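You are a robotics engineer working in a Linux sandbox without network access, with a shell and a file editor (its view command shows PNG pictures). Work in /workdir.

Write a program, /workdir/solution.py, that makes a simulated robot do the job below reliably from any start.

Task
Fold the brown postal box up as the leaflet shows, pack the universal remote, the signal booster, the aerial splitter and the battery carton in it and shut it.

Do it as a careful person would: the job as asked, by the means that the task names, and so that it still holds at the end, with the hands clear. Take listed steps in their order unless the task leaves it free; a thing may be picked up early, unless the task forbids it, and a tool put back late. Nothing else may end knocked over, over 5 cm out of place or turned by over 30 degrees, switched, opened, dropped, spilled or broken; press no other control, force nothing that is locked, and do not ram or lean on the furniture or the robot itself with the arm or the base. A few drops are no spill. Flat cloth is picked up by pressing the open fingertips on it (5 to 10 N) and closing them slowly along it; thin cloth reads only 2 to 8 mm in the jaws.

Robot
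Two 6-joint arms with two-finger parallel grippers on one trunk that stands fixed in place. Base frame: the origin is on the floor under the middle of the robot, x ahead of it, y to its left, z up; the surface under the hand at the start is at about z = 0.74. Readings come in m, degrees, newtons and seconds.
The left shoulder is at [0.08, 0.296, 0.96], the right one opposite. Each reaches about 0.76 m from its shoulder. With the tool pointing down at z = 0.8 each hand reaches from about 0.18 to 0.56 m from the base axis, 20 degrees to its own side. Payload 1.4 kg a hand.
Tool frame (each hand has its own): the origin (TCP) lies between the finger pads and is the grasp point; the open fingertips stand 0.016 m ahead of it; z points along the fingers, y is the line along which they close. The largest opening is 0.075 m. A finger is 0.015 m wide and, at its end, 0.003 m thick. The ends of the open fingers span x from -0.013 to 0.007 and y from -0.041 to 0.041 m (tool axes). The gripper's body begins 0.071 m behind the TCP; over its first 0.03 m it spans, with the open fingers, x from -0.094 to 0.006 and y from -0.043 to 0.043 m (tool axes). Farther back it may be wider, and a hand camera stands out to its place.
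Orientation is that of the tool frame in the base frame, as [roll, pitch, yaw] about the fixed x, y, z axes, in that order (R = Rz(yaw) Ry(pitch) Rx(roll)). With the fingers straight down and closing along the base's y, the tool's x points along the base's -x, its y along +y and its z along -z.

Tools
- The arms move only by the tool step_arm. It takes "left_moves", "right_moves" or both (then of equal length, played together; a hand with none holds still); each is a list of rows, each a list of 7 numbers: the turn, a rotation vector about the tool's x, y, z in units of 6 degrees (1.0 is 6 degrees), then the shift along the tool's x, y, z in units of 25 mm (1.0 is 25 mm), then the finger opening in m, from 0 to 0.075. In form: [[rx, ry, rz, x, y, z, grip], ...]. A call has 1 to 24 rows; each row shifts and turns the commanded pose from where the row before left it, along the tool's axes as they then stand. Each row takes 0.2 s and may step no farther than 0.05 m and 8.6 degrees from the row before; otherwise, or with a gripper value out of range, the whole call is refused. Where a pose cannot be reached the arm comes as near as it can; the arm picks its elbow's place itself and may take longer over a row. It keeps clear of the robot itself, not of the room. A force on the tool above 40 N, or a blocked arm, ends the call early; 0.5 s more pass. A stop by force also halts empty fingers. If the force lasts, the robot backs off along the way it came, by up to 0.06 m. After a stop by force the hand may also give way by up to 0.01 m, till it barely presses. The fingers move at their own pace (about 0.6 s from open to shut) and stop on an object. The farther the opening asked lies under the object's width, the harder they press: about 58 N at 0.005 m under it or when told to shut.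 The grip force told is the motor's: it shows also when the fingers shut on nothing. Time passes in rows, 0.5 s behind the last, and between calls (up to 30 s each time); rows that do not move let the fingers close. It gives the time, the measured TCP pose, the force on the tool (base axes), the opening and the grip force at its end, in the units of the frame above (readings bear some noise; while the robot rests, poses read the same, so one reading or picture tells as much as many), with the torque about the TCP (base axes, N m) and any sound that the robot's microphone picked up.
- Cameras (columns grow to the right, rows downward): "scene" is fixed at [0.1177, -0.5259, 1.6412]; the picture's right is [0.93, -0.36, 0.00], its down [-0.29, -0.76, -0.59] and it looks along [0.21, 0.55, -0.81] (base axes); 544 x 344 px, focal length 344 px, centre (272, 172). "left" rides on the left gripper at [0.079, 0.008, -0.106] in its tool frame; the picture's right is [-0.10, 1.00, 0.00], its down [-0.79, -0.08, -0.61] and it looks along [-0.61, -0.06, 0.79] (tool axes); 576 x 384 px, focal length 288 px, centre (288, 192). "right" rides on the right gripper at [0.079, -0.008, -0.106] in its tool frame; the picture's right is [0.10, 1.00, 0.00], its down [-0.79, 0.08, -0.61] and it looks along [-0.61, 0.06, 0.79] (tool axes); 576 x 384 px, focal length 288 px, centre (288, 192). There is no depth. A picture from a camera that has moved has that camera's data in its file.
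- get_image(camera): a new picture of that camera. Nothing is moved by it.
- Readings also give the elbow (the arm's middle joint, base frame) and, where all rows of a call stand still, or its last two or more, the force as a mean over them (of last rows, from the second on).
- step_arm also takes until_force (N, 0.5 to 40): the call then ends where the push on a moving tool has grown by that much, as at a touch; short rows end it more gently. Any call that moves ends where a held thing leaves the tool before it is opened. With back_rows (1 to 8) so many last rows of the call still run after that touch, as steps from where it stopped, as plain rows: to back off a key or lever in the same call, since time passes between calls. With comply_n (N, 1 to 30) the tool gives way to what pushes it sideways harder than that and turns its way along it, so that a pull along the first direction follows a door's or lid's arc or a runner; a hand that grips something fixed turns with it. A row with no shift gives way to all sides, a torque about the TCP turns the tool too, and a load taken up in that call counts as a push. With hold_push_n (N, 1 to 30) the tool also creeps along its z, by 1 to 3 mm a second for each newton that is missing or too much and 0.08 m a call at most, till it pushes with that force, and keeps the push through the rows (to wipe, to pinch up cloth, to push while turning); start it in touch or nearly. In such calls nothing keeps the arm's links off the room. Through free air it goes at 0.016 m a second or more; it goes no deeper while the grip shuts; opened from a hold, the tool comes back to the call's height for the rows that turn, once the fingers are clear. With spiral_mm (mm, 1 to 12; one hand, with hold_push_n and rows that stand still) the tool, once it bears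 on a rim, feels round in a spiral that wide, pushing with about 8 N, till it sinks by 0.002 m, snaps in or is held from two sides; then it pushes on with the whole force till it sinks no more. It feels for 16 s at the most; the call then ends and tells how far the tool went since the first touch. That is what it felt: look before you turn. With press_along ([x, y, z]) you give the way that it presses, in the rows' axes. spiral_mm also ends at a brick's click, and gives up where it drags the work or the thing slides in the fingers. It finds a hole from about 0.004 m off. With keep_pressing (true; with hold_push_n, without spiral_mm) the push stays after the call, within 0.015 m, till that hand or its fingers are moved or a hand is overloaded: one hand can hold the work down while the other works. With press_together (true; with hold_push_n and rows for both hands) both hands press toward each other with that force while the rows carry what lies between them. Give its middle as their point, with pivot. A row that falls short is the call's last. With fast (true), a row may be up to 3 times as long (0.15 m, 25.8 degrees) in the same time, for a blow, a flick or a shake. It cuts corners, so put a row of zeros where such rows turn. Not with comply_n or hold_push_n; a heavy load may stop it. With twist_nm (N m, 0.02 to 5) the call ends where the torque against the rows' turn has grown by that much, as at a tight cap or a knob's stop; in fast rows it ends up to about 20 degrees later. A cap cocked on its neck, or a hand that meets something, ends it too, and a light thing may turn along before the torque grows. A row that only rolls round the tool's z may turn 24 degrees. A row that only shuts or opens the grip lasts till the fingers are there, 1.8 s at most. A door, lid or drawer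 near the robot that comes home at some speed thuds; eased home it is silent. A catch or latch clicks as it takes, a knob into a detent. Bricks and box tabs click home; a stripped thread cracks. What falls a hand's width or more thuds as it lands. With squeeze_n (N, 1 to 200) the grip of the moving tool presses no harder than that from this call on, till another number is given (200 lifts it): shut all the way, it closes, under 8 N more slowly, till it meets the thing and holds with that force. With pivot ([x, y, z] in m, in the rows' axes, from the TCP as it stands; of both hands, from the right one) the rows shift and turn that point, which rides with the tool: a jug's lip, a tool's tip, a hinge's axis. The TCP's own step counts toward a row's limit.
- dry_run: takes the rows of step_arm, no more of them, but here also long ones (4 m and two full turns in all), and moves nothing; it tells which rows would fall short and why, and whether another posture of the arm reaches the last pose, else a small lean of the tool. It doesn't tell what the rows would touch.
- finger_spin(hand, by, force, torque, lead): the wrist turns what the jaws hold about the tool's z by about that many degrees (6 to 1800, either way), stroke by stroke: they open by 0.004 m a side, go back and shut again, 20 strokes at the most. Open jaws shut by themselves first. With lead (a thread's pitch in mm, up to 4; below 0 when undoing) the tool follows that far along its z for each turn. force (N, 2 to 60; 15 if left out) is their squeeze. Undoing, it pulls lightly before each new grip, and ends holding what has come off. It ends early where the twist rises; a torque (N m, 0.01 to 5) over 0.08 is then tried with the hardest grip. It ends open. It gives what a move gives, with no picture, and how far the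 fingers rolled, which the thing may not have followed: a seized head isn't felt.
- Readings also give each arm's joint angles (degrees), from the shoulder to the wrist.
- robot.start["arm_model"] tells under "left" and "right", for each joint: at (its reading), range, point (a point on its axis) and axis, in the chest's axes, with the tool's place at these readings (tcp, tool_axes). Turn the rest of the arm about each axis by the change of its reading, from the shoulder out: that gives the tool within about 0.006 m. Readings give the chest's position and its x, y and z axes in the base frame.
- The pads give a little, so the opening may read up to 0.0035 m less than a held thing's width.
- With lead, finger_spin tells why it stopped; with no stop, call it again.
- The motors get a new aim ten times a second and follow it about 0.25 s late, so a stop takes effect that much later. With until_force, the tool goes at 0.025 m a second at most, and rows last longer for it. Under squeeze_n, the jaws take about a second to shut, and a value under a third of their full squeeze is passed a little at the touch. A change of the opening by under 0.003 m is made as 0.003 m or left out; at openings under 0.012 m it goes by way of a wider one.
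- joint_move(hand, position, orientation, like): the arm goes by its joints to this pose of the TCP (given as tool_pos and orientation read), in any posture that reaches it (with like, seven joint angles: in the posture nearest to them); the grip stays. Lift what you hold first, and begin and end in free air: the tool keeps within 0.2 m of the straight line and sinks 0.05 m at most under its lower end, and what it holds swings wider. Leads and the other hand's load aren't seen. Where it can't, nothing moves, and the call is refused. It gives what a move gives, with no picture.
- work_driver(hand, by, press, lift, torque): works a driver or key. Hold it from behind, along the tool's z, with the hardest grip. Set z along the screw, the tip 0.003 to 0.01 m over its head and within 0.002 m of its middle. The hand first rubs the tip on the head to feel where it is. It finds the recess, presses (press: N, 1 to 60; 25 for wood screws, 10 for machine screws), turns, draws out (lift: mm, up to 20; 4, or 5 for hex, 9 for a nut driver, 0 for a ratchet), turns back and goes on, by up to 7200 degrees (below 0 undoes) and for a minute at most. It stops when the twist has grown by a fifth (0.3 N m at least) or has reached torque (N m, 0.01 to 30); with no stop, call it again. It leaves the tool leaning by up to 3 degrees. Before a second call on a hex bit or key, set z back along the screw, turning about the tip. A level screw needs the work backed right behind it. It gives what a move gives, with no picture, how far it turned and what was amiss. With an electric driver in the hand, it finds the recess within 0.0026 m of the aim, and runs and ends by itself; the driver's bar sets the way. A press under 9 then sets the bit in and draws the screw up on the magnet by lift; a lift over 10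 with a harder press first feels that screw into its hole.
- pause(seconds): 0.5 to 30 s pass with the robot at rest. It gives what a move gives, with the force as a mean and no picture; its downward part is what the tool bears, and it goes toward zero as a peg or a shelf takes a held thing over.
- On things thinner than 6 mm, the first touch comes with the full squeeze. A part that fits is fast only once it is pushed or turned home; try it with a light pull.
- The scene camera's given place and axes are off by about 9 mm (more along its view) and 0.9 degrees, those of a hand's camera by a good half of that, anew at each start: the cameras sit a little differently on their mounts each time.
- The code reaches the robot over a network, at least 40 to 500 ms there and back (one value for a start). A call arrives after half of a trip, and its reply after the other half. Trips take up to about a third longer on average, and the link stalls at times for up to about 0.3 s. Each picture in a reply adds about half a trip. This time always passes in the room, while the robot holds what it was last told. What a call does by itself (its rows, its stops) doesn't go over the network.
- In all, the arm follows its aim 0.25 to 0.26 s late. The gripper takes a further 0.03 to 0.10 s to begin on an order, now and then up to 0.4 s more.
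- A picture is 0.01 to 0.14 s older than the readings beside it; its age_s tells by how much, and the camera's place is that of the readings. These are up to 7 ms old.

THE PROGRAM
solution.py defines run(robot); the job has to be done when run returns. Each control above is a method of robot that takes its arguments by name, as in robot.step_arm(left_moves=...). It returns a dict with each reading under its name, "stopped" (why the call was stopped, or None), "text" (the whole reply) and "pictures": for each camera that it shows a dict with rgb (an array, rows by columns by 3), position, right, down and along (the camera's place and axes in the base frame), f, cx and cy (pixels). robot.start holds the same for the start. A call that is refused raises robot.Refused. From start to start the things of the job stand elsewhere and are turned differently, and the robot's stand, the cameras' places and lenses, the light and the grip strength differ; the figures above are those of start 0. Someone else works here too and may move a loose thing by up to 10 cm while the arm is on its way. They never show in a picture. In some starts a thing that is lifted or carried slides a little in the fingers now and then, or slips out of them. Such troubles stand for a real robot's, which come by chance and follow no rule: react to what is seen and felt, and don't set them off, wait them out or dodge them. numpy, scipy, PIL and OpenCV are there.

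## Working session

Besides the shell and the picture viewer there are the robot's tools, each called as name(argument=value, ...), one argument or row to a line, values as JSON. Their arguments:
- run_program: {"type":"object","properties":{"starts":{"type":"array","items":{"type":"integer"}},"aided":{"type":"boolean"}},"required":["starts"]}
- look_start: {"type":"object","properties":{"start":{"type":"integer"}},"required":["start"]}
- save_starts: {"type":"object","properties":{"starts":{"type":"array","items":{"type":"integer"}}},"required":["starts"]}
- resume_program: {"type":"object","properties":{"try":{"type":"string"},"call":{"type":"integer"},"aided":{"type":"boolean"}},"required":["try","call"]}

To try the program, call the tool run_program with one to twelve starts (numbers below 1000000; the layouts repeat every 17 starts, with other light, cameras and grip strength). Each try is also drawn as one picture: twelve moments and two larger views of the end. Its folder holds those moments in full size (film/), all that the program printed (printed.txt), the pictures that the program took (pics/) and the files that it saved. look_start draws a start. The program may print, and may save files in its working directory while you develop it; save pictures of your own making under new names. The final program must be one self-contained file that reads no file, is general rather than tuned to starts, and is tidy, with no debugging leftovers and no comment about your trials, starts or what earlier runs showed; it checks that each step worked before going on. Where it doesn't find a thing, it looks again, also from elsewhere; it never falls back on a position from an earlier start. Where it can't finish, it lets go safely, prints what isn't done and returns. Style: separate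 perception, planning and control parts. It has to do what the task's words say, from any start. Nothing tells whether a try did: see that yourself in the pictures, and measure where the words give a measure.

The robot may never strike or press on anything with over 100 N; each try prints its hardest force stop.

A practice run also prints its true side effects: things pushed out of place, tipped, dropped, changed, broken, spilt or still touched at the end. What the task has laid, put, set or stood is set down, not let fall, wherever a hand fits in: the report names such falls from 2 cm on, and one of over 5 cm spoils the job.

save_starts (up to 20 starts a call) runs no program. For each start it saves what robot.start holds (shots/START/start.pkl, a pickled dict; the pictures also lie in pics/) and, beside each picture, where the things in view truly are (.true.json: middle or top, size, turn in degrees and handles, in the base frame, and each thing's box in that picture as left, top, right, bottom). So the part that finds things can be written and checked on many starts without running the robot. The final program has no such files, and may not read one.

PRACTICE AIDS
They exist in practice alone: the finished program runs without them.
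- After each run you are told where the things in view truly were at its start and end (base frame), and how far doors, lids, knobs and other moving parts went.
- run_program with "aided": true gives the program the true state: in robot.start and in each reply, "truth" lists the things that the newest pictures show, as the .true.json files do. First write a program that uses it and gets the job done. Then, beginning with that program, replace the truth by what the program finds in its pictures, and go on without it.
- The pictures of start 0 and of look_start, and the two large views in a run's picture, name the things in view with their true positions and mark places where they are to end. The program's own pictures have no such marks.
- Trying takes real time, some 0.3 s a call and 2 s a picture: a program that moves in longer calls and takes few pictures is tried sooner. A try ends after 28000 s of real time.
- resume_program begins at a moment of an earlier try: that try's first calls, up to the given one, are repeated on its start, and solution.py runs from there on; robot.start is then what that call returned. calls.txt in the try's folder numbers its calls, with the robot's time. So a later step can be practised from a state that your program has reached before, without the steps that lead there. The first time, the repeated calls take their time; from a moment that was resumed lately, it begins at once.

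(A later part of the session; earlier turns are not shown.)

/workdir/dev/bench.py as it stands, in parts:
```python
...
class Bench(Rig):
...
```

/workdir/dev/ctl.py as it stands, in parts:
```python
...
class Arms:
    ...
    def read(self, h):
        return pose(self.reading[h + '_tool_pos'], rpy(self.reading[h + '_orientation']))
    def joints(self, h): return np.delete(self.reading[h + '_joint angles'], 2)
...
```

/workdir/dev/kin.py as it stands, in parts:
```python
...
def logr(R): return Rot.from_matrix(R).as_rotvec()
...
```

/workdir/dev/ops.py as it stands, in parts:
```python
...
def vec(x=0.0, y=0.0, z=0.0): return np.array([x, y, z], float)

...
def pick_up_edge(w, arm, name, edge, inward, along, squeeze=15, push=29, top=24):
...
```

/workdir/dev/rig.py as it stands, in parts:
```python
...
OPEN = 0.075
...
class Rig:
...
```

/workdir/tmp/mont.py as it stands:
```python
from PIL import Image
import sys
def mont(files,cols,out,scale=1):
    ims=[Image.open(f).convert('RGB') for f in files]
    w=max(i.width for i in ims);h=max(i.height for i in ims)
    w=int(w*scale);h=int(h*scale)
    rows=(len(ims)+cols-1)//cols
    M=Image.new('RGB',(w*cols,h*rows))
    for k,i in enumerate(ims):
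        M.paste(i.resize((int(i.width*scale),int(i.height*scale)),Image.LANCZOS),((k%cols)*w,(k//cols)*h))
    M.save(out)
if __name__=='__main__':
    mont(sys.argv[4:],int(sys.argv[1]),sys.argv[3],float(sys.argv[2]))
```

```bash
cd /workdir && cat dev/bench.py dev/ops.py solution.py
```

```text
"""practice bench: start-0 calibration, truth for folds"""
from rig import *
np.set_printoptions(precision=1,suppress=True,linewidth=200)
DQ={'left':np.array([.09,1.49,-1.35,.25,.31,-3.2]),'right':np.array([.13,.92,-1.23,1.06,.39,-3.98])}
TN={'left side':'side-','right side':'side+','front wall':'front','wall top':'rim','inner wall':'inner','back wall':'back','lid':'lid','lid flap':'flap','left front ear':'front ear-','right front ear':'front ear+','left back ear':'back ear-','right back ear':'back ear+','left lid wing':'wing-','right lid wing':'wing+'}
LOG=[]
class Bench(Rig):
    def __init__(s,robot,state=None):
        Rig.__init__(s,robot)
        M=pickle.load(open('/workdir/tmp/M0.pkl','rb'))
        for h,a in s.arms.items(): a.offsets=DQ[h]; a.mount=M[h]
        s.box=pose([0.321,0.082,0.74],rot(EZ,-177)); s.folds=dict(FLAT); s.far=-1
        s.F,s.L=s.arms['left'],s.arms['right']; s.tbox=None; s.things={}
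        if state:
            d=pickle.load(open('/workdir/tmp/state_%s.pkl'%state,'rb')); s.box,s.folds=d['box'],d['folds']
            for h,a in s.arms.items(): a.cmd,a.grip,a.lift,a.twist=d[h]
    def save(s,tag):
        print('SAVED',tag,'at call',s.robot._n)
        pickle.dump(dict(box=s.box,folds=s.folds,**{h:(a.cmd,a.grip,a.lift,a.twist) for h,a in s.arms.items()}),open('/workdir/tmp/state_%s.pkl'%tag,'wb'))
    def note(s,r):
        Rig.note(s,r)
        snd=[l for l in r['text'].split('\n') if 'sound' in l.lower() or 'heard' in l.lower()]
        if snd: print('  [%d]'%s.robot._n,snd)
    def picture(s,cam):
        p=Rig.picture(s,cam); s.seen=[]
        for t in s.shot.get('truth',[]):
            n=t['name'].replace('brown postal box','').strip(); s.things[n]=t
            if n=='': s.tbox=t
            if n in TN: s.folds[TN[n]]=t['now']; s.seen.append(TN[n])
        LOG.append(dict(n=s.robot._n,cam=cam,pic=p,reading={k:v for k,v in s.reading.items() if k!='pictures'},truth=s.shot.get('truth'),box=s.box,folds=dict(s.folds)))
        pickle.dump(LOG,open('log.pkl','wb'))
        return p
    def look(s,arm,loose={},fix=True):
        p=s.picture(arm.name)
        if s.tbox and '' in [t['name'].replace('brown postal box','').strip() for t in s.shot['truth']]:
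            tb=pose([*s.tbox['centre'][:2],0.74],rot(EZ,s.tbox['yaw']))
            if gap(tb,s.box)[0]>0.008 or gap(tb,s.box)[1]>2.5: s.box=tb
        r=fit_view(p,inv(s.box)@arm.pose()@arm.mount,s.folds,shift=0.004,turn=1.0,reaches=(16,8,4,3)); V=r['camera']@inv(arm.mount); s.good=r['good']
        if fix and r['good']>25:
            T=arm.modelled(); D=T[:3,:3]@V[:3,:3].T; Rz=rot(EZ,np.degrees(np.arctan2(D[1,0]-D[0,1],D[0,0]+D[1,1])))
            s.box=pose([*(T[:3,3]-Rz@V[:3,3])[:2],0.74],Rz); W=s.box@V
            arm.lift=W[2,3]-T[2,3]; arm.twist=W[:3,:3]@T[:3,:3].T
        return V
    def aim(s,p,R,point=TIP,grip=None,force=(0,0,0)):
        return Aim(s.box@pose(np.array(p,float)*MM-R@point,R),grip,s.box[:3,:3]@np.array(force,float),point)
    def where(s,arm,point=TIP): return apply(inv(s.box)@arm.pose(),point)/MM
    def tell(s,tag,arm,point=TIP,names=None,fix=False):
        V=s.look(arm,fix=fix)
        f={k:v for k,v in s.folds.items() if (k in names if names else abs(v)>0.5)}
        print(f'[{s.robot._n}]',tag,apply(V,point)/MM,'w%.0f'%(arm.opening/MM),'g%d'%s.good,' '.join('%s=%.1f%s'%(k,v,'' if k in s.seen else '?') for k,v in f.items()),s.tbox and (s.tbox['centre'][:2],s.tbox['yaw'],s.tbox['tilt']))
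from rig import *

def vec(x=0.0, y=0.0, z=0.0): return np.array([x, y, z], float)

def tool(x, toward=None, tilt=0.0):
    """Fingers down with the tool's x along x, then tilted so that they point that much toward a level direction."""
    R = frame(-EZ, x)
    return R if toward is None else rot(np.cross(-EZ, unit(toward)), tilt) @ R

def pad(R, facing, opening=OPEN):
    """The end of the finger whose pad faces that way, in the tool frame."""
    return vec(0, -np.sign(R[:, 1] @ facing) * opening / 2, 0.016)

def rise(w, arms, height=110):
    plans = {}
    for arm in arms:
        T = arm.pose(); T[2, 3] = max(T[2, 3], w.box[2, 3] + height * MM)
        plans[arm] = Aim(T)
    w.move(plans)

def park(w, arm):
    s = SIDE[arm.name]
    return Aim(pose([0.30, 0.33 * s, 0.93], tool(-EX)))

def hold(w, arm, p, R, push=20, force=(0, 0, 0)):
    w.move({arm: w.aim(p + vec(z=75), R, grip=0)}, step=0.045, by_joints=True)
    w.move({arm: [w.aim(p + vec(z=12), R)]})
    w.move({arm: [w.aim(p + vec(z=3), R), w.aim(p + vec(z=3), R, force=vec(z=-push) + force)]}, step=0.006)

def unhold(w, arm, p, R, height=80):
    w.move({arm: [w.aim(p + vec(z=3), R), w.aim(p + vec(z=12), R)]}, step=0.01)
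    w.move({arm: w.aim(p + vec(z=height), R)})

def pick_up_edge(w, arm, name, edge, inward, along, squeeze=15, push=29, top=24):
    R = lambda roll: tool(along, -inward, roll)
    inner = lambda opening: pad(R(0), -inward, opening + 0.003)
    def at(roll, opening, grip, push, z=3, d=74):
        return w.aim(edge + inward * d + vec(z=z), R(roll), inner(opening * MM), grip * MM, vec(z=-push))
    w.move({arm: at(-3, 75, 75, 0, 75)}, step=0.045, by_joints=True)
    for z in (16, 10):
        w.move({arm: at(-3, 75, 75, 0, z)}, rest=2)
        w.look(arm)
    w.move({arm: [at(-3, 75, 75, 0), at(-4, 75, 75, push)]}, step=0.004)
    rows = [(-3.4, 73, 72), (-2.8, 71, 69), (-2.2, 70, 66), (-1.6, 70, 63), (-1, 70, 60), (0, 70, 57), (2, 70, 0), (5, 69, 0)]
    rows += [(roll, 69 - roll ** 2 / 150, 0) for roll in np.linspace(5, top, 5)[1:]]
    w.move({arm: [at(roll, opening, grip, push, d=72) for roll, opening, grip in rows]}, squeeze_n=squeeze)
    w.tell('rolled', arm, inner(arm.opening), [name])
    w.move({arm: [at(top, 70, 75, push / 2, d=70), at(top, 75, 75, 0, d=70), at(top - 5, 75, 75, 0, 12, 68), at(0, 75, 75, 0, 30, 66)]}, rest=1)
    w.tell('let go', arm, inner(OPEN), [name], True)

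def cs(deg): return np.cos(np.radians(deg)), np.sin(np.radians(deg))

def raise_panel(w, arm, name, hinge, inward, depth, R, angle, last_push=7):
    point = pad(R, inward)
    start = w.folds[name]
    hinge = hinge + vec(z=1.5)
    def beside(a, overlap, back=0.0, push=0.0):
        c, s = cs(a)
        return w.aim(hinge - inward * (depth * c + 1.5 * s + back) + vec(z=max(depth * s - overlap, 0.5)), R, point, OPEN, inward * push)
    def on(a, push, off=1.5):
        c, s = cs(a); n = inward * s + EZ * c
        return w.aim(hinge + (depth - 12) * (EZ * s - inward * c) - n * off, R, point, OPEN, n * push)
    w.move({arm: beside(start, 0, 9)}, rest=2); w.look(arm)
    overlap = min(14, depth * cs(start)[1] - 1)
    path = [beside(start, overlap, 6), beside(start, overlap, 0, 4)]
    path += [beside(a, np.interp(a, [start, start + 40], [overlap, 14]), 0, 4) for a in np.arange(start + 7, 80, 9)]
    path += [on(a, 2 + a / 35) for a in np.arange(88, angle, 12)] + [on(angle, last_push)]
    w.move({arm: path}, step=0.012, rest=2)
    w.tell('pushed', arm, point, [name])
    w.move({arm: [on(a, 0, 3) for a in np.arange(angle - 15, 95, -15)] + [beside(60, 10, 6)]}, step=0.015, rest=2)
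    w.tell('free', arm, point, [name], True)

def drag(w, spots, goal, push=14):
    """spots: {arm: (place, R)}"""
    w.move({arm: w.aim(p + vec(z=75), R, grip=0) for arm, (p, R) in spots.items()}, step=0.045, by_joints=True)
    w.move({arm: [w.aim(p + vec(z=12), R)] for arm, (p, R) in spots.items()})
    w.move({arm: [w.aim(p + vec(z=3), R), w.aim(p + vec(z=3), R, force=vec(z=-push))] for arm, (p, R) in spots.items()}, step=0.006)
    start = w.box; plans = {arm: [] for arm in spots}
    n = int(max(gap(start, goal)[0] / 0.012, gap(start, goal)[1] / 3)) + 1
    for k in range(1, n + 1):
        w.box = blend(start, goal, k / n)
        for arm, (p, R) in spots.items():
            way = apply(inv(w.box) @ blend(start, goal, k / n + 0.01), p * MM) - p * MM
            plans[arm].append(w.aim(p + vec(z=3), R, force=vec(z=-push) + 0.3 * push * unit(way)))
    w.move(plans, step=0.015, rest=1)
    w.move({arm: [w.aim(p + vec(z=3), R, force=vec(z=-push)), w.aim(p + vec(z=3), R), w.aim(p + vec(z=12), R)] for arm, (p, R) in spots.items()}, step=0.01)
    w.move({arm: w.aim(p + vec(z=90), R) for arm, (p, R) in spots.items()}, rest=1)

def fold_ear(w, arm, s, e, jaws=18):
    name = ('front ear' if e < 0 else 'back ear') + '+-'[s < 0]
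    R = tool(e * EY, -e * EY, 15); H = vec(s * 101.5, e * 78.3)
    def at(a, z=33, opening=OPEN, push=0.0, off=None):
        c, sn = cs(a); d, n = vec(-s * sn, e * c), vec(-s * c, -e * sn)
        off = np.interp(a, [0, 90, 160], [6, 10, 1.5]) if off is None else off
        return w.aim(H + 38 * d - off * n + vec(z=z), R, pad(R, vec(s), opening), opening, n * push)
    start = w.folds[name]
    w.move({arm: at(start, 85, off=20)}, step=0.045, by_joints=True, rest=2); w.look(arm)
    path = [at(start, off=20)] + [at(a, push=1.5) for a in np.arange(start, 125, 15)]
    w.move({arm: path}, step=0.015)
    def clamp(opening, z=33, shift=0):
        return w.aim(vec(s * (103 - shift), e * 42, z), R, pad(R, vec(-s), opening * MM), opening * MM)
    w.move({arm: [clamp(55, shift=-16), clamp(38, shift=-6), clamp(26), clamp(jaws)]}, step=0.008, rest=3)
    w.tell('clamped', arm, TIP, [name, 'side' + name[-1]])
    w.move({arm: [clamp(36, shift=-3), clamp(50, 38, -5), clamp(55, 60, -5), clamp(55, 110, -5)]}, step=0.02, rest=2)
    w.tell('free', arm, TIP, [name, 'side' + name[-1]], True)

def lift_front(w, arm):
    R = tool(vec(-w.far), EY, 55); point = pad(R, EY) + vec(y=0.0015) * np.sign(pad(R, EY)[1])
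    def at(a, back=0.0, z=0.0, force=(0, 0, 0)):
        c, s = cs(a)
        return w.aim(vec(0, -81.7 - 103.6 * c - back, 103.6 * s + z + 1.2), R, point, OPEN, force)
    w.move({arm: at(0, 10, 70)}, step=0.045, by_joints=True)
    for z in (16, 8):
        w.move({arm: at(0, 7, z)}, rest=2); w.look(arm)
    w.move({arm: [at(0, 5), at(0, 4, force=(0, 0, -2.5)), at(0, force=(0, 9, -2))]}, step=0.005, rest=1)
    w.tell('butt', arm, point, ['front'])
    w.move({arm: [at(a, force=(0, np.interp(a, [5, 25, 45], [9, 5, 3]), 1)) for a in (2, 5, 10, 16, 23, 30, 38, 46)]}, step=0.015)
    w.tell('lifted', arm, point, ['front', 'rim', 'inner'])
    w.move({arm: [at(40, 12), at(25, 25)]}, rest=2)
    w.tell('free', arm, point, ['front', 'rim', 'inner'], True)

def roll_front(w, arm):
    names = ['front', 'rim', 'inner']
    def at(y, z, tilt, opening, force=(0, 0, 0)):
        R = tool(vec(-w.far), EY, tilt)
        return w.aim(vec(0, y, z), R, pad(R, -EY, opening * MM), opening * MM, force)
    def rising(a):
        c, s = cs(a)
        return at(-81.7 - 80 * c - 5 * s, 1.5 + 80 * s - 5 * c, np.interp(a, [30, 90], [45, 15]), 0, vec(0, s, c) * 2.5)
    def rolling(a, opening, tilt=10):
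        c, s = cs(a); off = np.interp(a, [0, 90], [5, 1.5])
        return at(-79 + 32 * s - off * c, 53 + 32 * c + off * s, tilt, opening, vec(0, c, -s) * np.interp(a, [0, 40, 100, 130], [3, 5, 5, 2]))
    w.move({arm: [at(-205, 30, 45, 0), at(-200, 14, 45, 0)]}, rest=2)
    w.move({arm: [at(-170, 16, 45, 0)] + [rising(a) for a in np.arange(20, 91, 10)]}, step=0.015, rest=1)
    w.tell('up', arm, TIP, names + ['front ear+', 'front ear-'])
    w.move({arm: [rolling(a, o) for a, o in ((15, 0), (30, 20), (45, 35), (60, 45), (75, 50), (90, 52))]}, step=0.01, rest=1)
    w.tell('over', arm, TIP, names + ['front ear+', 'front ear-'])
    w.move({arm: [rolling(a, o) for a, o in ((105, 50), (120, 42), (135, 31))]}, step=0.008, rest=1)
    w.tell('down', arm, TIP, names + ['front ear+', 'front ear-'])
    w.move({arm: [at(-62, 24, 7, 22), at(-68, 22, 3, 15), at(-73.4, 22, 0, 9.8)]}, step=0.006, rest=1)
    a = at(-73.4, 22, 0, 9.8); a.grip = 0
    w.move({arm: a}, rest=4, squeeze_n=25)
    w.tell('clamp', arm, TIP, names + ['front ear+', 'front ear-'])
    w.move({arm: [at(-58, 22, 0, 50), at(-58, 100, 0, 50)]}, rest=2)
    w.tell('free', arm, TIP, None, True)
import sys; sys.path.insert(0,'/workdir/dev')
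from bench import *
from ops import *
def side(w,s):
    F,L=w.F,w.L; inward=vec(-s); name='side'+'+-'[s<0]
    pick_up_edge(w,F,name,vec(s*150.8,-20),inward,-EY)
    RH=tool(vec(-w.far),-EY,32); p=vec(-s*15,55)
    R=tool(-EY,inward*8+EY*15,17)
    w.move({F:w.aim(vec(s*160,-35,25),R,pad(R,inward))})
    hold(w,L,p,RH)
    raise_panel(w,F,name,vec(s*101.5,-35),inward,49.3,R,174)
    rise(w,[F]); unhold(w,L,p,RH)
def run(robot):
    w=Bench(robot); F,L=w.F,w.L
    side(w,w.far)
    drag(w,{F:(vec(20,-110),tool(vec(-w.far),EY,20)),L:(vec(20,190),tool(vec(-w.far),-EY,20))},pose([0.37,0.06,0.74],rot(EZ,180)))
    w.tell('dragged',F,fix=True); w.save('a')
    side(w,-w.far); w.save('b')
    RH=tool(vec(-w.far),-EY,32); p=vec(0,55)
    hold(w,L,p,RH)
    for s in (-1,1): fold_ear(w,F,s,-1)
    w.save('c')
```

```bash
cd /workdir && cat dev/see.py; cat runs/016_start0/printed.txt | tail -80
```

```text
from boxmodel import *
import cv2
from scipy.ndimage import map_coordinates


def camera_pose(picture):
    U, _, V = np.linalg.svd(np.c_[picture['right'], picture['down'], picture['along']])
    return pose(picture['position'], U @ V)


def project(picture, camera, points):
    d = apply(inv(camera), points)
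    return d[..., :2] / np.maximum(d[..., 2:], 1e-3) * picture['f'] + [picture['cx'] - 0.5, picture['cy'] - 0.5]


def rays(picture, camera, pixels):
    d = (np.asarray(pixels, float) - [picture['cx'] - 0.5, picture['cy'] - 0.5]) / picture['f']
    return np.concatenate([d, np.ones(d.shape[:-1] + (1,))], -1) @ camera[:3, :3].T


def _outline_samples():
    rows = []
    for k, (_, _, _, outline) in enumerate(PANELS.values()):
        for a, b in zip(outline, np.roll(outline, -1, 0)):
            length = np.linalg.norm(b - a)
            t = (b - a) / length
            for s in np.linspace(0.003, length - 0.003, int(length / 0.004)) if length > 0.012 else []:
                rows.append([k, *(a + s * t), t[1], -t[0]])
    rows = np.array(rows)
    return rows[:, 0].astype(int), rows[:, 1:3], rows[:, 3:]


EDGE_PANEL, EDGE_POINT, EDGE_NORMAL = _outline_samples()


def card_depth(poses, origin, directions):
    """How far along each direction the first card is met (inf where there is none)."""
    depth = np.full(len(directions), np.inf)
    for name, T in poses.items():
        o, d = apply(inv(T), origin), directions @ T[:3, :3]
        for z in (0, CARD * MM):
            t = (z - o[2]) / np.where(np.abs(d[:, 2]) < 1e-9, 1e-9, d[:, 2])
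            hit = (t > 0) & within(PANELS[name][3], o[:2] + t[:, None] * d[:, :2])
            depth = np.where(hit, np.minimum(depth, t), depth)
    return depth


def placed(folds, panel, points):
    T = np.array(list(panel_poses(folds).values()))[panel]
    return np.einsum('nij,nj->ni', T[:, :3, :3], points) + T[:, :3, 3]


def silhouette(picture, camera, folds):
    """Points of the card's outline against its surroundings: panel, flat place, pixel and outward normal."""
    poses = panel_poses(folds)
    T = np.array(list(poses.values()))[EDGE_PANEL]
    eye = np.einsum('nji,nj->ni', T[:, :3, :3], camera[:3, 3] - T[:, :3, 3])
    faces_eye = ((eye[:, :2] - EDGE_POINT) * EDGE_NORMAL).sum(1) > 0
    flat = np.c_[EDGE_POINT, np.where(faces_eye == (eye[:, 2] > 0), 0, CARD * MM)]
    zero = np.zeros(len(flat))
    at = lambda shift: project(picture, camera, placed(folds, EDGE_PANEL, flat + shift))
    u = at(0)
    t = at(1e-4 * np.c_[-EDGE_NORMAL[:, 1], EDGE_NORMAL[:, 0], zero]) - u
    n = np.c_[t[:, 1], -t[:, 0]] / np.maximum(np.linalg.norm(t, axis=1), 1e-9)[:, None]
    n *= np.sign((n * (at(1e-4 * np.c_[EDGE_NORMAL, zero]) - u)).sum(1))[:, None]
    height, width = picture['rgb'].shape[:2]
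    keep = (apply(inv(camera), placed(folds, EDGE_PANEL, flat))[:, 2] > 0.04) & (u > 3).all(1) & (u < [width - 4, height - 4]).all(1)
    keep = np.nonzero(keep)[0]
    for out in (1.5, 5):
        keep = keep[np.isinf(card_depth(poses, camera[:3, 3], rays(picture, camera, u[keep] + out * n[keep])))]
    return EDGE_PANEL[keep], flat[keep], u[keep], n[keep]


def find_edges(picture, u, n, reach):
    """Along each normal, the step from card brown to table blue: its offset in pixels, and whether there is one."""
    s = np.arange(-reach - 3, reach + 3.01, 0.5)
    Q = u[:, None] + n[:, None] * s[None, :, None]
    rgb = picture['rgb'].astype(np.float32)
    warm = map_coordinates(rgb[..., 0] - rgb[..., 2], [Q[..., 1], Q[..., 0]], order=1)
    hue = warm / (map_coordinates(rgb.sum(2), [Q[..., 1], Q[..., 0]], order=1) + 40)
    step = (warm[:, 4:-8] - warm[:, 8:-4]) * ((hue[:, :-12] > 0.07) & (hue[:, 12:] < -0.04))
    i, best = np.arange(len(u)), step.argmax(1)
    found = (step[i, best] > 10) & (best > 0) & (best < step.shape[1] - 1)
    k = np.clip(best, 1, step.shape[1] - 2)
    bend = np.minimum(step[i, k - 1] - 2 * step[i, k] + step[i, k + 1], -1e-3)
    return s[6:-6][k] + 0.5 * np.clip(0.5 * (step[i, k - 1] - step[i, k + 1]) / bend, -1, 1), found


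def solve(residuals, x, count, scale, rounds=3):
    """Gauss-Newton; the first count residuals are down-weighted where they are outliers."""
    for _ in range(rounds):
        r = residuals(x)
        J = np.stack([(residuals(x + 1e-3 * e) - r) / 1e-3 for e in np.eye(len(x))], 1)
        w = np.ones(len(r))
        w[:count] = 1 / (1 + (r[:count] / scale) ** 2)
        H = J.T @ (J * w[:, None])
        x = x - np.linalg.solve(H, J.T @ (w * r))
    return x, np.linalg.inv(H)


def fit_view(picture, camera, folds, loose={}, shift=0.008, turn=2.0, reaches=(24, 14, 8, 4, 3)):
    """Refines a camera's pose in the box frame and the loose fold angles (name: spread)."""
    def state(x):
        bent = dict(folds)
        for (name, spread), v in zip(loose.items(), x[6:]):
            bent[name] += spread * v
        return camera @ pose(x[:3] * shift, rotv(np.radians(x[3:6] * turn))), bent
    x = np.zeros(6 + len(loose))
    for reach in reaches:
        panel, flat, u, n = silhouette(picture, *state(x))
        offset, found = find_edges(picture, u, n, reach)
        panel, flat, n, seen = panel[found], flat[found], n[found], (u + n * offset[:, None])[found]

        def residuals(x):
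            C, bent = state(x)
            return np.r_[((project(picture, C, placed(bent, panel, flat)) - seen) * n).sum(1) / 1.5, x]
        x, cov = solve(residuals, x, len(n), reach / 5)
    miss = np.abs(residuals(x)[:len(n)]) * 1.5
    C, bent = state(x)
    return dict(camera=C, folds=bent, x=x, cov=cov, good=int((miss < 1).sum()), n=len(found), rms=np.sqrt(np.mean(np.minimum(miss, 1) ** 2)) if len(miss) else 1,
                obs=(panel, flat, n, seen))
[9] rolled [-81.1 -21.5   1.2] w66 g39 side-=39.2 ([0.323, 0.083], -177.0, 0)
[11] let go [-84.2 -19.7  32.2] w75 g117 side-=14.3 ([0.323, 0.082], -177.0, 0)
[19] pushed [-87.7 -36.2  16.5] w75 g55 side-=141.8 ([0.322, 0.083], -177.0, 0)
[21] free [-133.7  -35.4   32.6] w75 g91 side-=75.9 ([0.322, 0.083], -177.0, 0)
[31] dragged [   9.5 -106.3   87.3] w0 g156 side-=75.9? front ear-=-2.2 back ear-=-2.2? ([0.36, 0.067], -178.0, 0)
SAVED a at call 31
[39] rolled [ 84.  -18.1   2.6] w39 g39 side+=0.3 ([0.377, 0.057], -179.0, 0)
[41] let go [ 87.1 -27.7  38.9] w75 g110 side+=0.3 ([0.387, 0.054], -180.0, 0)
[49] pushed [ 52.2 -39.7  19.9] w75 g94 side+=0.3 ([0.387, 0.054], -180.0, 0)
[51] free [125.3 -38.7  40.8] w75 g127 side+=0.3 ([0.387, 0.054], -180.0, 0)
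SAVED b at call 54
[62] clamped [-103.5  -40.8   57.8] w19 g93 side-=75.5 front ear-=-2.2 ([0.387, 0.054], -180.0, 0)
[64] free [-85.4 -40.  127.7] w55 g140 side-=75.5 front ear-=-2.2 ([0.387, 0.054], -180.0, 0)
[69] clamped [ 85.1 -43.8  46.1] w18 g89 side+=0.3 front ear+=0.0 ([0.387, 0.054], -180.0, 0)
[71] free [ 74.8 -40.5 122.4] w55 g165 side+=0.3 front ear+=0.0 ([0.387, 0.054], -180.0, 0)
SAVED c at call 71
```

```bash
cd /workdir && ls runs/016_start0 runs/016_start0/pics | head -80; cat runs/016_start0/calls.txt | cut -c1-200 | sed -n 30,75p
```

```text
runs/016_start0:
calls.txt
film
film.png
log.pkl
pics
printed.txt
solution.py

runs/016_start0/pics:
000_left.json
000_left.png
000_right.json
000_right.png
000_scene.json
000_scene.png
003_left.json
003_left.png
006_left.json
006_left.png
010_left.json
010_left.png
012_left.json
012_left.png
019_left.json
019_left.png
023_left.json
023_left.png
025_left.json
025_left.png
038_left.json
038_left.png
042_left.json
042_left.png
044_left.json
044_left.png
048_left.json
048_left.png
050_left.json
050_left.png
057_left.json
057_left.png
061_left.json
061_left.png
063_left.json
063_left.png
073_left.json
073_left.png
077_left.json
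077_left.png
080_left.json
080_left.png
082_left.json
082_left.png
086_left.json
086_left.png
089_left.json
089_left.png
30 48.7 s get_image
31 51.9 s step_arm
32 53.3 s step_arm
33 53.5 s get_image
34 54.8 s step_arm
35 54.9 s get_image
36 57.0 s step_arm
37 60.3 s step_arm
38 60.4 s get_image
39 62.6 s step_arm
40 62.7 s get_image
41 64.1 s step_arm
42 65.6 s step_arm
43 66.8 s step_arm
44 69.2 s step_arm
45 70.5 s step_arm
46 70.6 s get_image
47 76.1 s step_arm
48 76.2 s get_image
49 79.0 s step_arm
50 79.1 s get_image
51 80.2 s step_arm
52 82.1 s step_arm
53 83.3 s step_arm
54 84.2 s step_arm
55 85.4 s step_arm
56 87.8 s step_arm
57 90.3 s step_arm
58 90.4 s get_image
59 94.0 s step_arm
60 98.6 s step_arm
61 98.7 s get_image
62 101.3 s step_arm
63 101.4 s get_image
64 103.9 s step_arm
65 104.1 s get_image
66 107.8 s step_arm
67 112.2 s step_arm
68 112.3 s get_image
69 114.9 s step_arm
70 115.0 s get_image
```

View /workdir/start0/pics/000_scene.png

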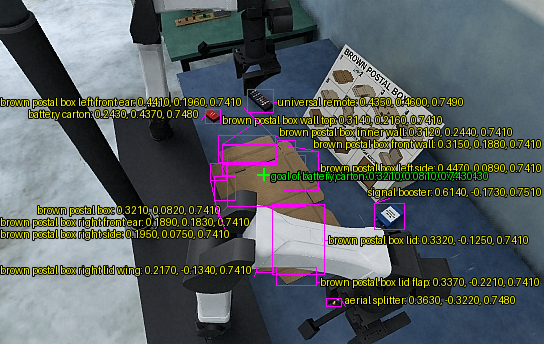

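```bash
cd /workdir && P=runs/016_start0/pics; python tmp/mont.py 3 0.9 tmp/m.png $P/042_left.png $P/044_left.png $P/048_left.png $P/073_left.png $P/077_left.png $P/086_left.png; python - <<'E'
import pickle,sys
sys.path.insert(0,'dev')
from rig import *
np.set_printoptions(precision=3,suppress=True,linewidth=200)
L=pickle.load(open('runs/016_start0/log.pkl','rb'))
for e in L:
    r=e['reading']
    print(e['n'],e['cam'],r['left_tool_pos'],r['left_orientation'],r['left_wrist_force'],r['left_opening'],r['right_tool_pos'])
print(L[-4]['reading']['text'])
E
```

```text
4 left [0.4309, 0.1109, 0.7784] [-177.2, -0.1, 96.9] [-1.4, 0.9, 2.1] 0.0752 [0.2936, -0.4109, 0.9512]
6 left [0.431, 0.1095, 0.7687] [-177.1, 0.0, 96.3] [-0.8, -0.3, 0.7] 0.0752 [0.2936, -0.4109, 0.9511]
9 left [0.4152, 0.1092, 0.7658] [157.2, 1.9, 95.6] [1.5, 0.3, 26.9] 0.0656 [0.2935, -0.4109, 0.9511]
11 left [0.4411, 0.1077, 0.7887] [179.1, 1.1, 96.5] [-4.0, 3.0, 0.8] 0.0752 [0.2935, -0.4109, 0.9511]
17 left [0.4409, 0.129, 0.7771] [-170.8, 15.0, 97.3] [-0.8, 0.4, 1.4] 0.0752 [0.3076, 0.0147, 0.7576]
19 left [0.3603, 0.1255, 0.7702] [-174.6, 14.4, 95.9] [1.2, 2.7, 21.8] 0.0752 [0.3075, 0.0148, 0.7576]
21 left [0.4149, 0.1263, 0.7948] [-171.0, 15.1, 97.3] [-3.8, 0.4, 0.6] 0.0752 [0.3074, 0.0148, 0.7576]
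31 left [0.3468, 0.1753, 0.8429] [-160.1, -1.0, -177.2] [0.1, -0.1, -1.9] 0.0 [0.349, -0.1332, 0.8439]
34 left [0.2378, 0.0865, 0.7703] [177.5, 0.7, 95.0] [-0.6, 1.1, 2.7] 0.0744 [0.348, -0.1334, 0.8446]
36 left [0.2373, 0.0853, 0.766] [177.7, 0.7, 94.9] [-2.1, 2.6, 1.2] 0.0744 [0.3481, -0.1334, 0.8447]
39 left [0.2741, 0.0763, 0.767] [-161.1, 1.7, 90.8] [-4.1, 3.4, 6.5] 0.0392 [0.3484, -0.1332, 0.8451]
41 left [0.2553, 0.0796, 0.7946] [178.7, -0.3, 93.7] [2.7, -1.9, -0.6] 0.0752 [0.3485, -0.1332, 0.8452]
47 left [0.2673, 0.0959, 0.7737] [170.1, 14.9, 91.6] [-0.1, -0.3, 2.0] 0.0752 [0.3993, -0.0154, 0.7566]
49 left [0.3645, 0.0961, 0.7819] [169.4, 13.9, 91.1] [-3.8, 1.9, 1.1] 0.0752 [0.3993, -0.0153, 0.7566]
51 left [0.2917, 0.0948, 0.8037] [170.8, 14.8, 91.3] [2.6, -1.4, -1.0] 0.0752 [0.3992, -0.0153, 0.7566]
59 left [0.5517, 0.1682, 0.8757] [177.5, 14.3, 92.8] [-7.6, 2.4, -0.8] 0.0752 [0.3856, -0.0159, 0.757]
62 left [0.4861, 0.0978, 0.8133] [177.2, 14.4, 91.8] [-5.5, 1.9, 0.5] 0.0188 [0.3855, -0.0159, 0.757]
64 left [0.4672, 0.0964, 0.8846] [177.6, 14.3, 91.3] [-0.3, 0.8, -1.9] 0.0548 [0.3855, -0.0159, 0.757]
66 left [0.2283, 0.1747, 0.8453] [178.1, 14.4, 91.7] [3.0, -0.4, 0.4] 0.0748 [0.3855, -0.0158, 0.757]
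69 left [0.2967, 0.0995, 0.8025] [178.7, 14.2, 92.3] [1.8, -0.6, -0.1] 0.018 [0.3855, -0.0158, 0.757]
71 left [0.3079, 0.0955, 0.8784] [178.0, 14.7, 92.1] [0.8, 0.0, -2.2] 0.0548 [0.3855, -0.0158, 0.757]
time: 101.3
left_tool_pos: [0.4672, 0.0964, 0.8846]
left_orientation: [177.6, 14.3, 91.3]
left_wrist_force: [-0.3, 0.8, -1.9]
left_mean force: [0.64, 0.09, -2.01]
left_torque: [-0.02, 0.0, -0.02]
left_opening: 0.0548
left_grasp_force: 0.1
left_joint angles: [27.2, 39.6, 0.0, 71.9, 59.4, 78.6, -60.4]
left_elbow: [0.2281, 0.2139, 1.1629]
right_tool_pos: [0.3855, -0.0159, 0.757]
right_orientation: [147.8, -1.7, 177.6]
right_wrist_force: [0.1, -0.9, 20.3]
right_mean force: [-0.07, -1.03, 20.45]
right_torque: [0.02, 0.02, -0.1]
right_opening: 0.0
right_grasp_force: 42.8
right_joint angles: [27.7, 47.0, 0.0, 99.9, 16.9, 61.8, 34.6]
right_elbow: [0.2491, -0.2009, 1.1398]
left joints allow a turn about the tool's z of: [50.0, -180.0]
chest position: [-0.0002, -0.0002, 0.9601]
chest axes: [[1.0, 0.0, 0.0003], [0.0, 1.0, 0.0], [-0.0003, 0.0, 1.0]]
```

View /workdir/tmp/m.png

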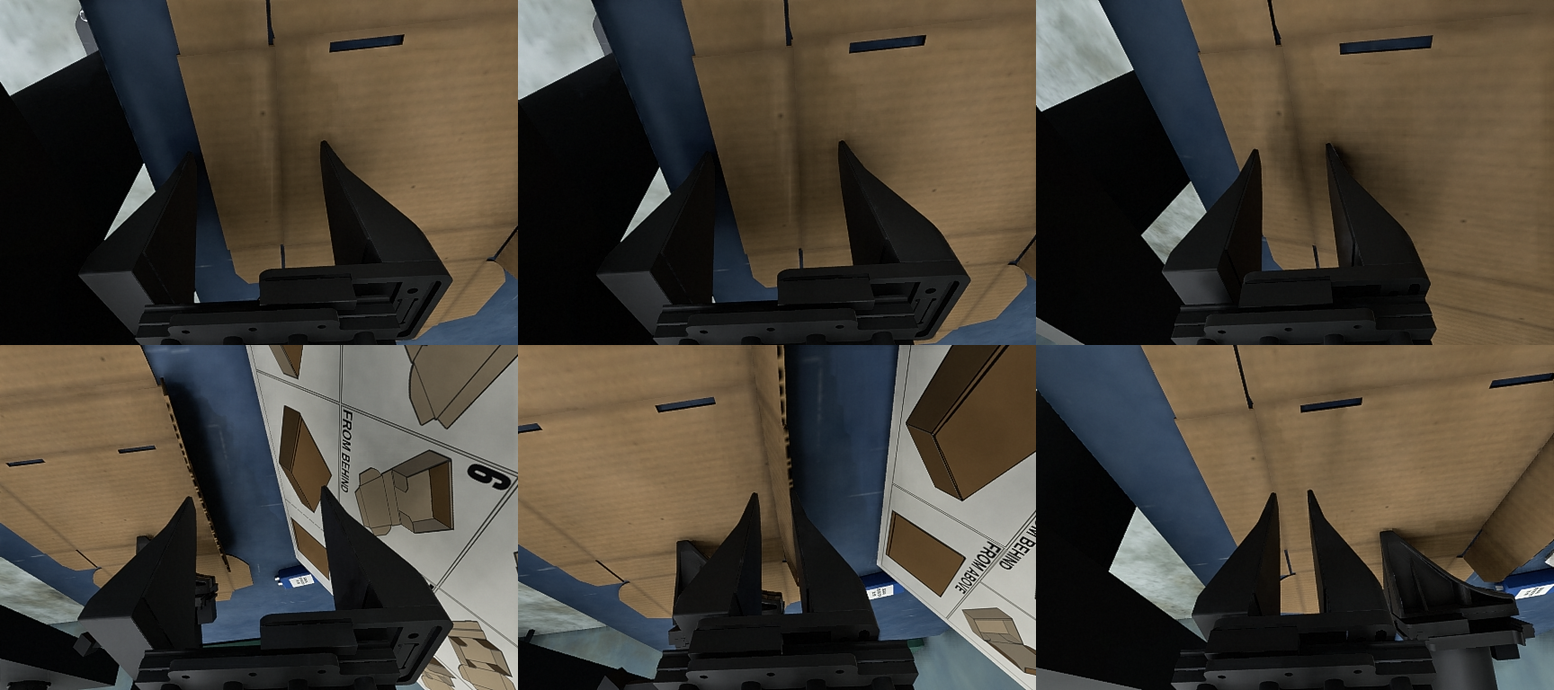

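View /workdir/runs/016_start0/film.png

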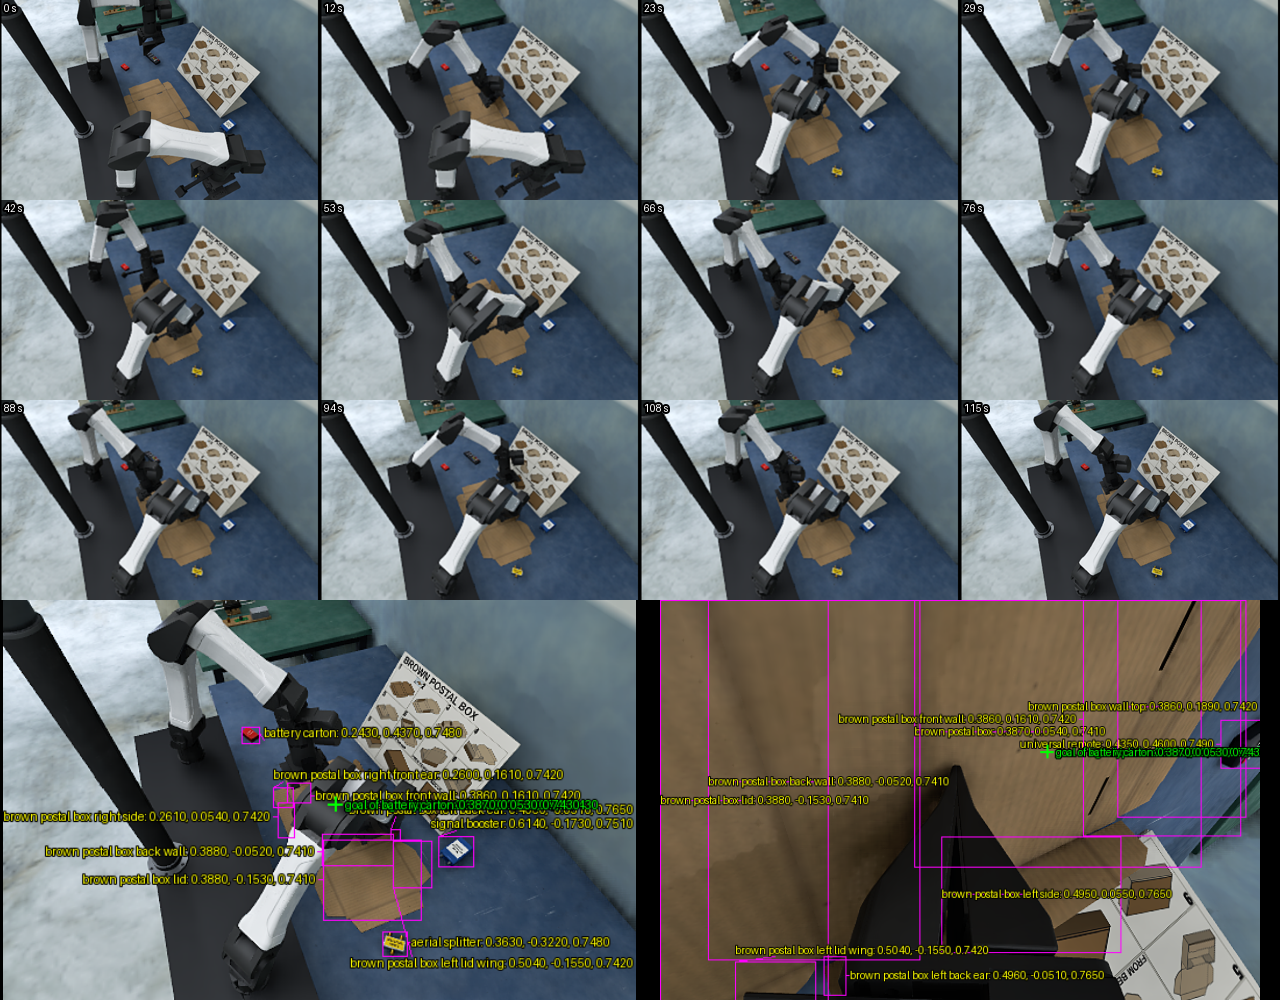

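```bash
cd /workdir && python - <<'E'
import re
s=open('dev/bench.py').read()
s=s.replace('''        snd=[l for l in r['text'].split('\\n') if 'sound' in l.lower() or 'heard' in l.lower()]
        if snd: print('  [%d]'%s.robot._n,snd)
''','''        odd=[l for l in r['text'].split('\\n') if not l.startswith(('time','left_','right_','chest','left joints','right joints'))]
        with open('steps.txt','a') as f:
            print('[%d] t=%.1f'%(s.robot._n,r['time']),odd or '',file=f)
            for a in s.arms.values():
                print('    ',a.name[0],'cmd',a.cmd[:3,3]/MM,'read-cmd',(a.read[:3,3]-a.cmd[:3,3])/MM,np.degrees(logr(a.read[:3,:3]@a.cmd[:3,:3].T)),'F',a.force,'w%.1f'%(a.opening/MM),'lift%.1f'%(a.lift/MM),'q',a.joints.round(),file=f)
        if odd: print('  [%d]'%s.robot._n,odd)
    def send(s,tracks,**o):
        if getattr(s,'dry',0):
            rows={}
            for arm,track in tracks.items():
                last=arm.cmd; rows[arm.name+'_moves']=[]
                for T,g in track[:24]:
                    D=inv(last)@T; last=T
                    rows[arm.name+'_moves'].append([*map(float,np.degrees(logr(D[:3,:3]))/6),*map(float,D[:3,3]/0.025),float(np.clip(g,0,OPEN))])
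            n=max(map(len,rows.values()))
            for k in rows: rows[k]+=[[0]*6+[rows[k][-1][6]]]*(n-len(rows[k]))
            with open('steps.txt','a') as f: print('DRY',s.robot.dry_run(**rows)['text'],file=f)
        return Rig.send(s,tracks,**o)
''')
open('dev/bench.py','w').write(s)
E
cat > solution.py <<'E'
import sys; sys.path.insert(0,'/workdir/dev')
from bench import *
from ops import *
def run(robot):
    w=Bench(robot,'a'); F,L=w.F,w.L; w.dry=1
    s=1; inward=vec(-s); name='side+'
    pick_up_edge(w,F,name,vec(s*150.8,-20),inward,-EY)
E
```

```text
(no output)
```

resume_program(
  try="016_start0",
  call=30,
  aided=true,
)

```text
start 0: the program ran to its end; ended at 63 s after 16 calls; force stops 0; side effects: none; picture: runs/017_start0/film.png
truly, at the start (base frame, m): brown postal box middle [0.321, 0.082, 0.741], turned -177.0 degrees; universal remote middle [0.435, 0.46, 0.749], turned -163.0 degrees; brown postal box inside top [0.321, 0.081, 0.743], turned -177.0 degrees; signal booster middle [0.614, -0.173, 0.751], turned -76.0 degrees; aerial splitter middle [0.363, -0.322, 0.748], turned 140.0 degrees; battery carton middle [0.243, 0.437, 0.748], turned -157.0 degrees; brown postal box inner wall middle [0.312, 0.244, 0.741], turned to -0.0 degrees (shut 90.0, open 0.0); brown postal box wall top middle [0.314, 0.216, 0.741], turned to -0.0 degrees (shut 90.0, open 0.0); brown postal box lid flap middle [0.337, -0.221, 0.741], turned to 0.0 degrees (shut 90.0, open 0.0); brown postal box front wall middle [0.315, 0.188, 0.741], turned to -0.0 degrees (shut 90.0, open 0.0); brown postal box left front ear middle [0.441, 0.196, 0.741], turned to -0.0 degrees (shut 90.0, open 0.0); brown postal box right front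 ear middle [0.189, 0.183, 0.741], turned to -0.0 degrees (shut 90.0, open 0.0); brown postal box left side middle [0.447, 0.089, 0.741], turned to 0.0 degrees (shut 90.0, open 0.0); brown postal box right side middle [0.195, 0.075, 0.741], turned to 0.0 degrees (shut 90.0, open 0.0); brown postal box right lid wing middle [0.217, -0.134, 0.741], turned to 0.0 degrees (shut 90.0, open 0.0); brown postal box lid middle [0.332, -0.125, 0.741], turned to 0.0 degrees (shut 90.0, open 0.0)
truly, at the end (base frame, m): brown postal box middle [0.389, 0.054, 0.742], turned -180.0 degrees; universal remote middle [0.435, 0.46, 0.749], turned -163.0 degrees; brown postal box inside top [0.389, 0.053, 0.743], turned -180.0 degrees; signal booster middle [0.614, -0.173, 0.751], turned -76.0 degrees; aerial splitter middle [0.363, -0.322, 0.748], turned 140.0 degrees; battery carton middle [0.243, 0.437, 0.748], turned -157.0 degrees; brown postal box right side middle [0.263, 0.054, 0.742], turned to 0.6 degrees (shut 90.0, open 0.0); brown postal box right front ear middle [0.263, 0.161, 0.742], turned to 0.0 degrees (shut 90.0, open 0.0); brown postal box lid middle [0.39, -0.153, 0.741], turned to 0.0 degrees (shut 90.0, open 0.0); brown postal box right lid wing middle [0.274, -0.156, 0.742], turned to 0.1 degrees (shut 90.0, open 0.0); brown postal box back wall middle [0.39, -0.052, 0.742], turned to -0.0 degrees (shut 90.0, open 0.0); brown postal box right back ear middle [0.264, -0.052, 0.742], turned to 0.1 degrees (shut 90.0, open 0.0); brown postal box lid flap middle [0.39, -0.249, 0.742], turned to 0.0 degrees (shut 90.0, open 0.0); brown postal box front wall middle [0.389, 0.161, 0.742], turned to 0.0 degrees (shut 90.0, open 0.0); brown postal box wall top middle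 [0.389, 0.189, 0.742], turned to 0.1 degrees (shut 90.0, open 0.0); brown postal box left lid wing middle [0.506, -0.156, 0.742], turned to 0.1 degrees (shut 90.0, open 0.0)
truly, parts that move: brown postal box inner wall turns from 90 (shut) to 0 (open) degrees: -0 at the start, -0 to -0 on the way, -0 at the end; brown postal box wall top turns from 90 (shut) to 0 (open) degrees: -0 at the start, -0 to 0.1 on the way, 0.1 at the end; brown postal box lid flap turns from 90 (shut) to 0 (open) degrees: 0 at the start, 0 to 0 on the way, 0 at the end; brown postal box front wall turns from 90 (shut) to 0 (open) degrees: -0 at the start, -0 to -0 on the way, 0 at the end; brown postal box left front ear turns from 90 (shut) to 0 (open) degrees: -0 at the start, -15.5 to -0 on the way, -2.2 at the end; brown postal box right front ear turns from 90 (shut) to 0 (open) degrees: -0 at the start, -0 to -0 on the way, 0 at the end; brown postal box left side turns from 90 (shut) to 0 (open) degrees: 0 at the start, 0 to 141.8 on the way, 75.9 at the end; brown postal box right side turns from 90 (shut) to 0 (open) degrees: 0 at the start, 0 to 0.6 on the way, 0.6 at the end
  [11] ["left hand out of reach, approached as far as the arm can: row 6 (row 6: the arm would meet the robot's body; short by 0.004 m and 1.0 degrees)"]
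[14] rolled [ 84.  -16.3   2.8] w42 g41 side+=0.6 ([0.379, 0.057], -179.0, 0)
[17] let go [ 87.1 -27.6  40.1] w75 g108 side+=0.6 ([0.389, 0.054], -180.0, 0)
```

```bash
cd /workdir && cat runs/017*/steps.txt | grep -v '^     r'
```

```text
DRY every row is in reach
[3] t=51.9 
     l cmd [240.3  86.7 827.5] read-cmd [-3.9 -1.4 -0.6] [-0.2  0.8  1.1] F [ 2.  -2.4 -1.7] w74.4 lift3.6 q [ 56.  18. 121.  40.  91. -29.]
DRY every row is in reach
[5] t=53.5 
     l cmd [240.6  86.3 769.4] read-cmd [-3.2  0.5  0.7] [0.1 0.4 0.4] F [-0.9  0.3  1.4] w74.4 lift3.6 q [ 56.  26. 125.  27.  92. -29.]
DRY every row is in reach
[8] t=55.1 
     l cmd [238.3  83.1 764.9] read-cmd [-1.2  2.   1.5] [ 0.2 -0.2  0.2] F [-1.1  1.6  1.6] w74.4 lift2.2 q [ 56.  27. 125.  26.  92. -29.]
DRY left hand would fall short: row 6, 7, 8, 9 (row 6: the arm would meet the robot's body; short by 0.003 m and 1.0 degrees; no clear posture reaches the last pose from here; it does with the tool turned by [-1.0, 15.0, -1.0] degrees about the base axes)
[11] t=57.3 ["left hand out of reach, approached as far as the arm can: row 6 (row 6: the arm would meet the robot's body; short by 0.004 m and 1.0 degrees)"]
     l cmd [214.3  78.1 746. ] read-cmd [20.3  6.  13.1] [ 3.1 -5.5 -0.6] F [ 4.2  2.3 18.2] w74.0 lift2.0 q [ 56.  28. 125.  25.  91. -29.]
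DRY every row is in reach
[13] t=60.5 
     l cmd [274.9  62.6 750.2] read-cmd [ 0.  12.1 17.2] [ 4.7 -1.   2. ] F [-5.1  2.5  8.4] w42.4 lift2.0 q [ 44.  41. 101.  49.  76. -46.]
DRY every row is in reach
[16] t=62.9 
     l cmd [249.6  77.7 787.3] read-cmd [7.9 1.9 8.3] [ 1.6 -2.5 -0.6] F [ 1.9 -2.  -1.2] w74.8 lift2.0 q [ 54.  26. 118.  36.  92. -33.]
```

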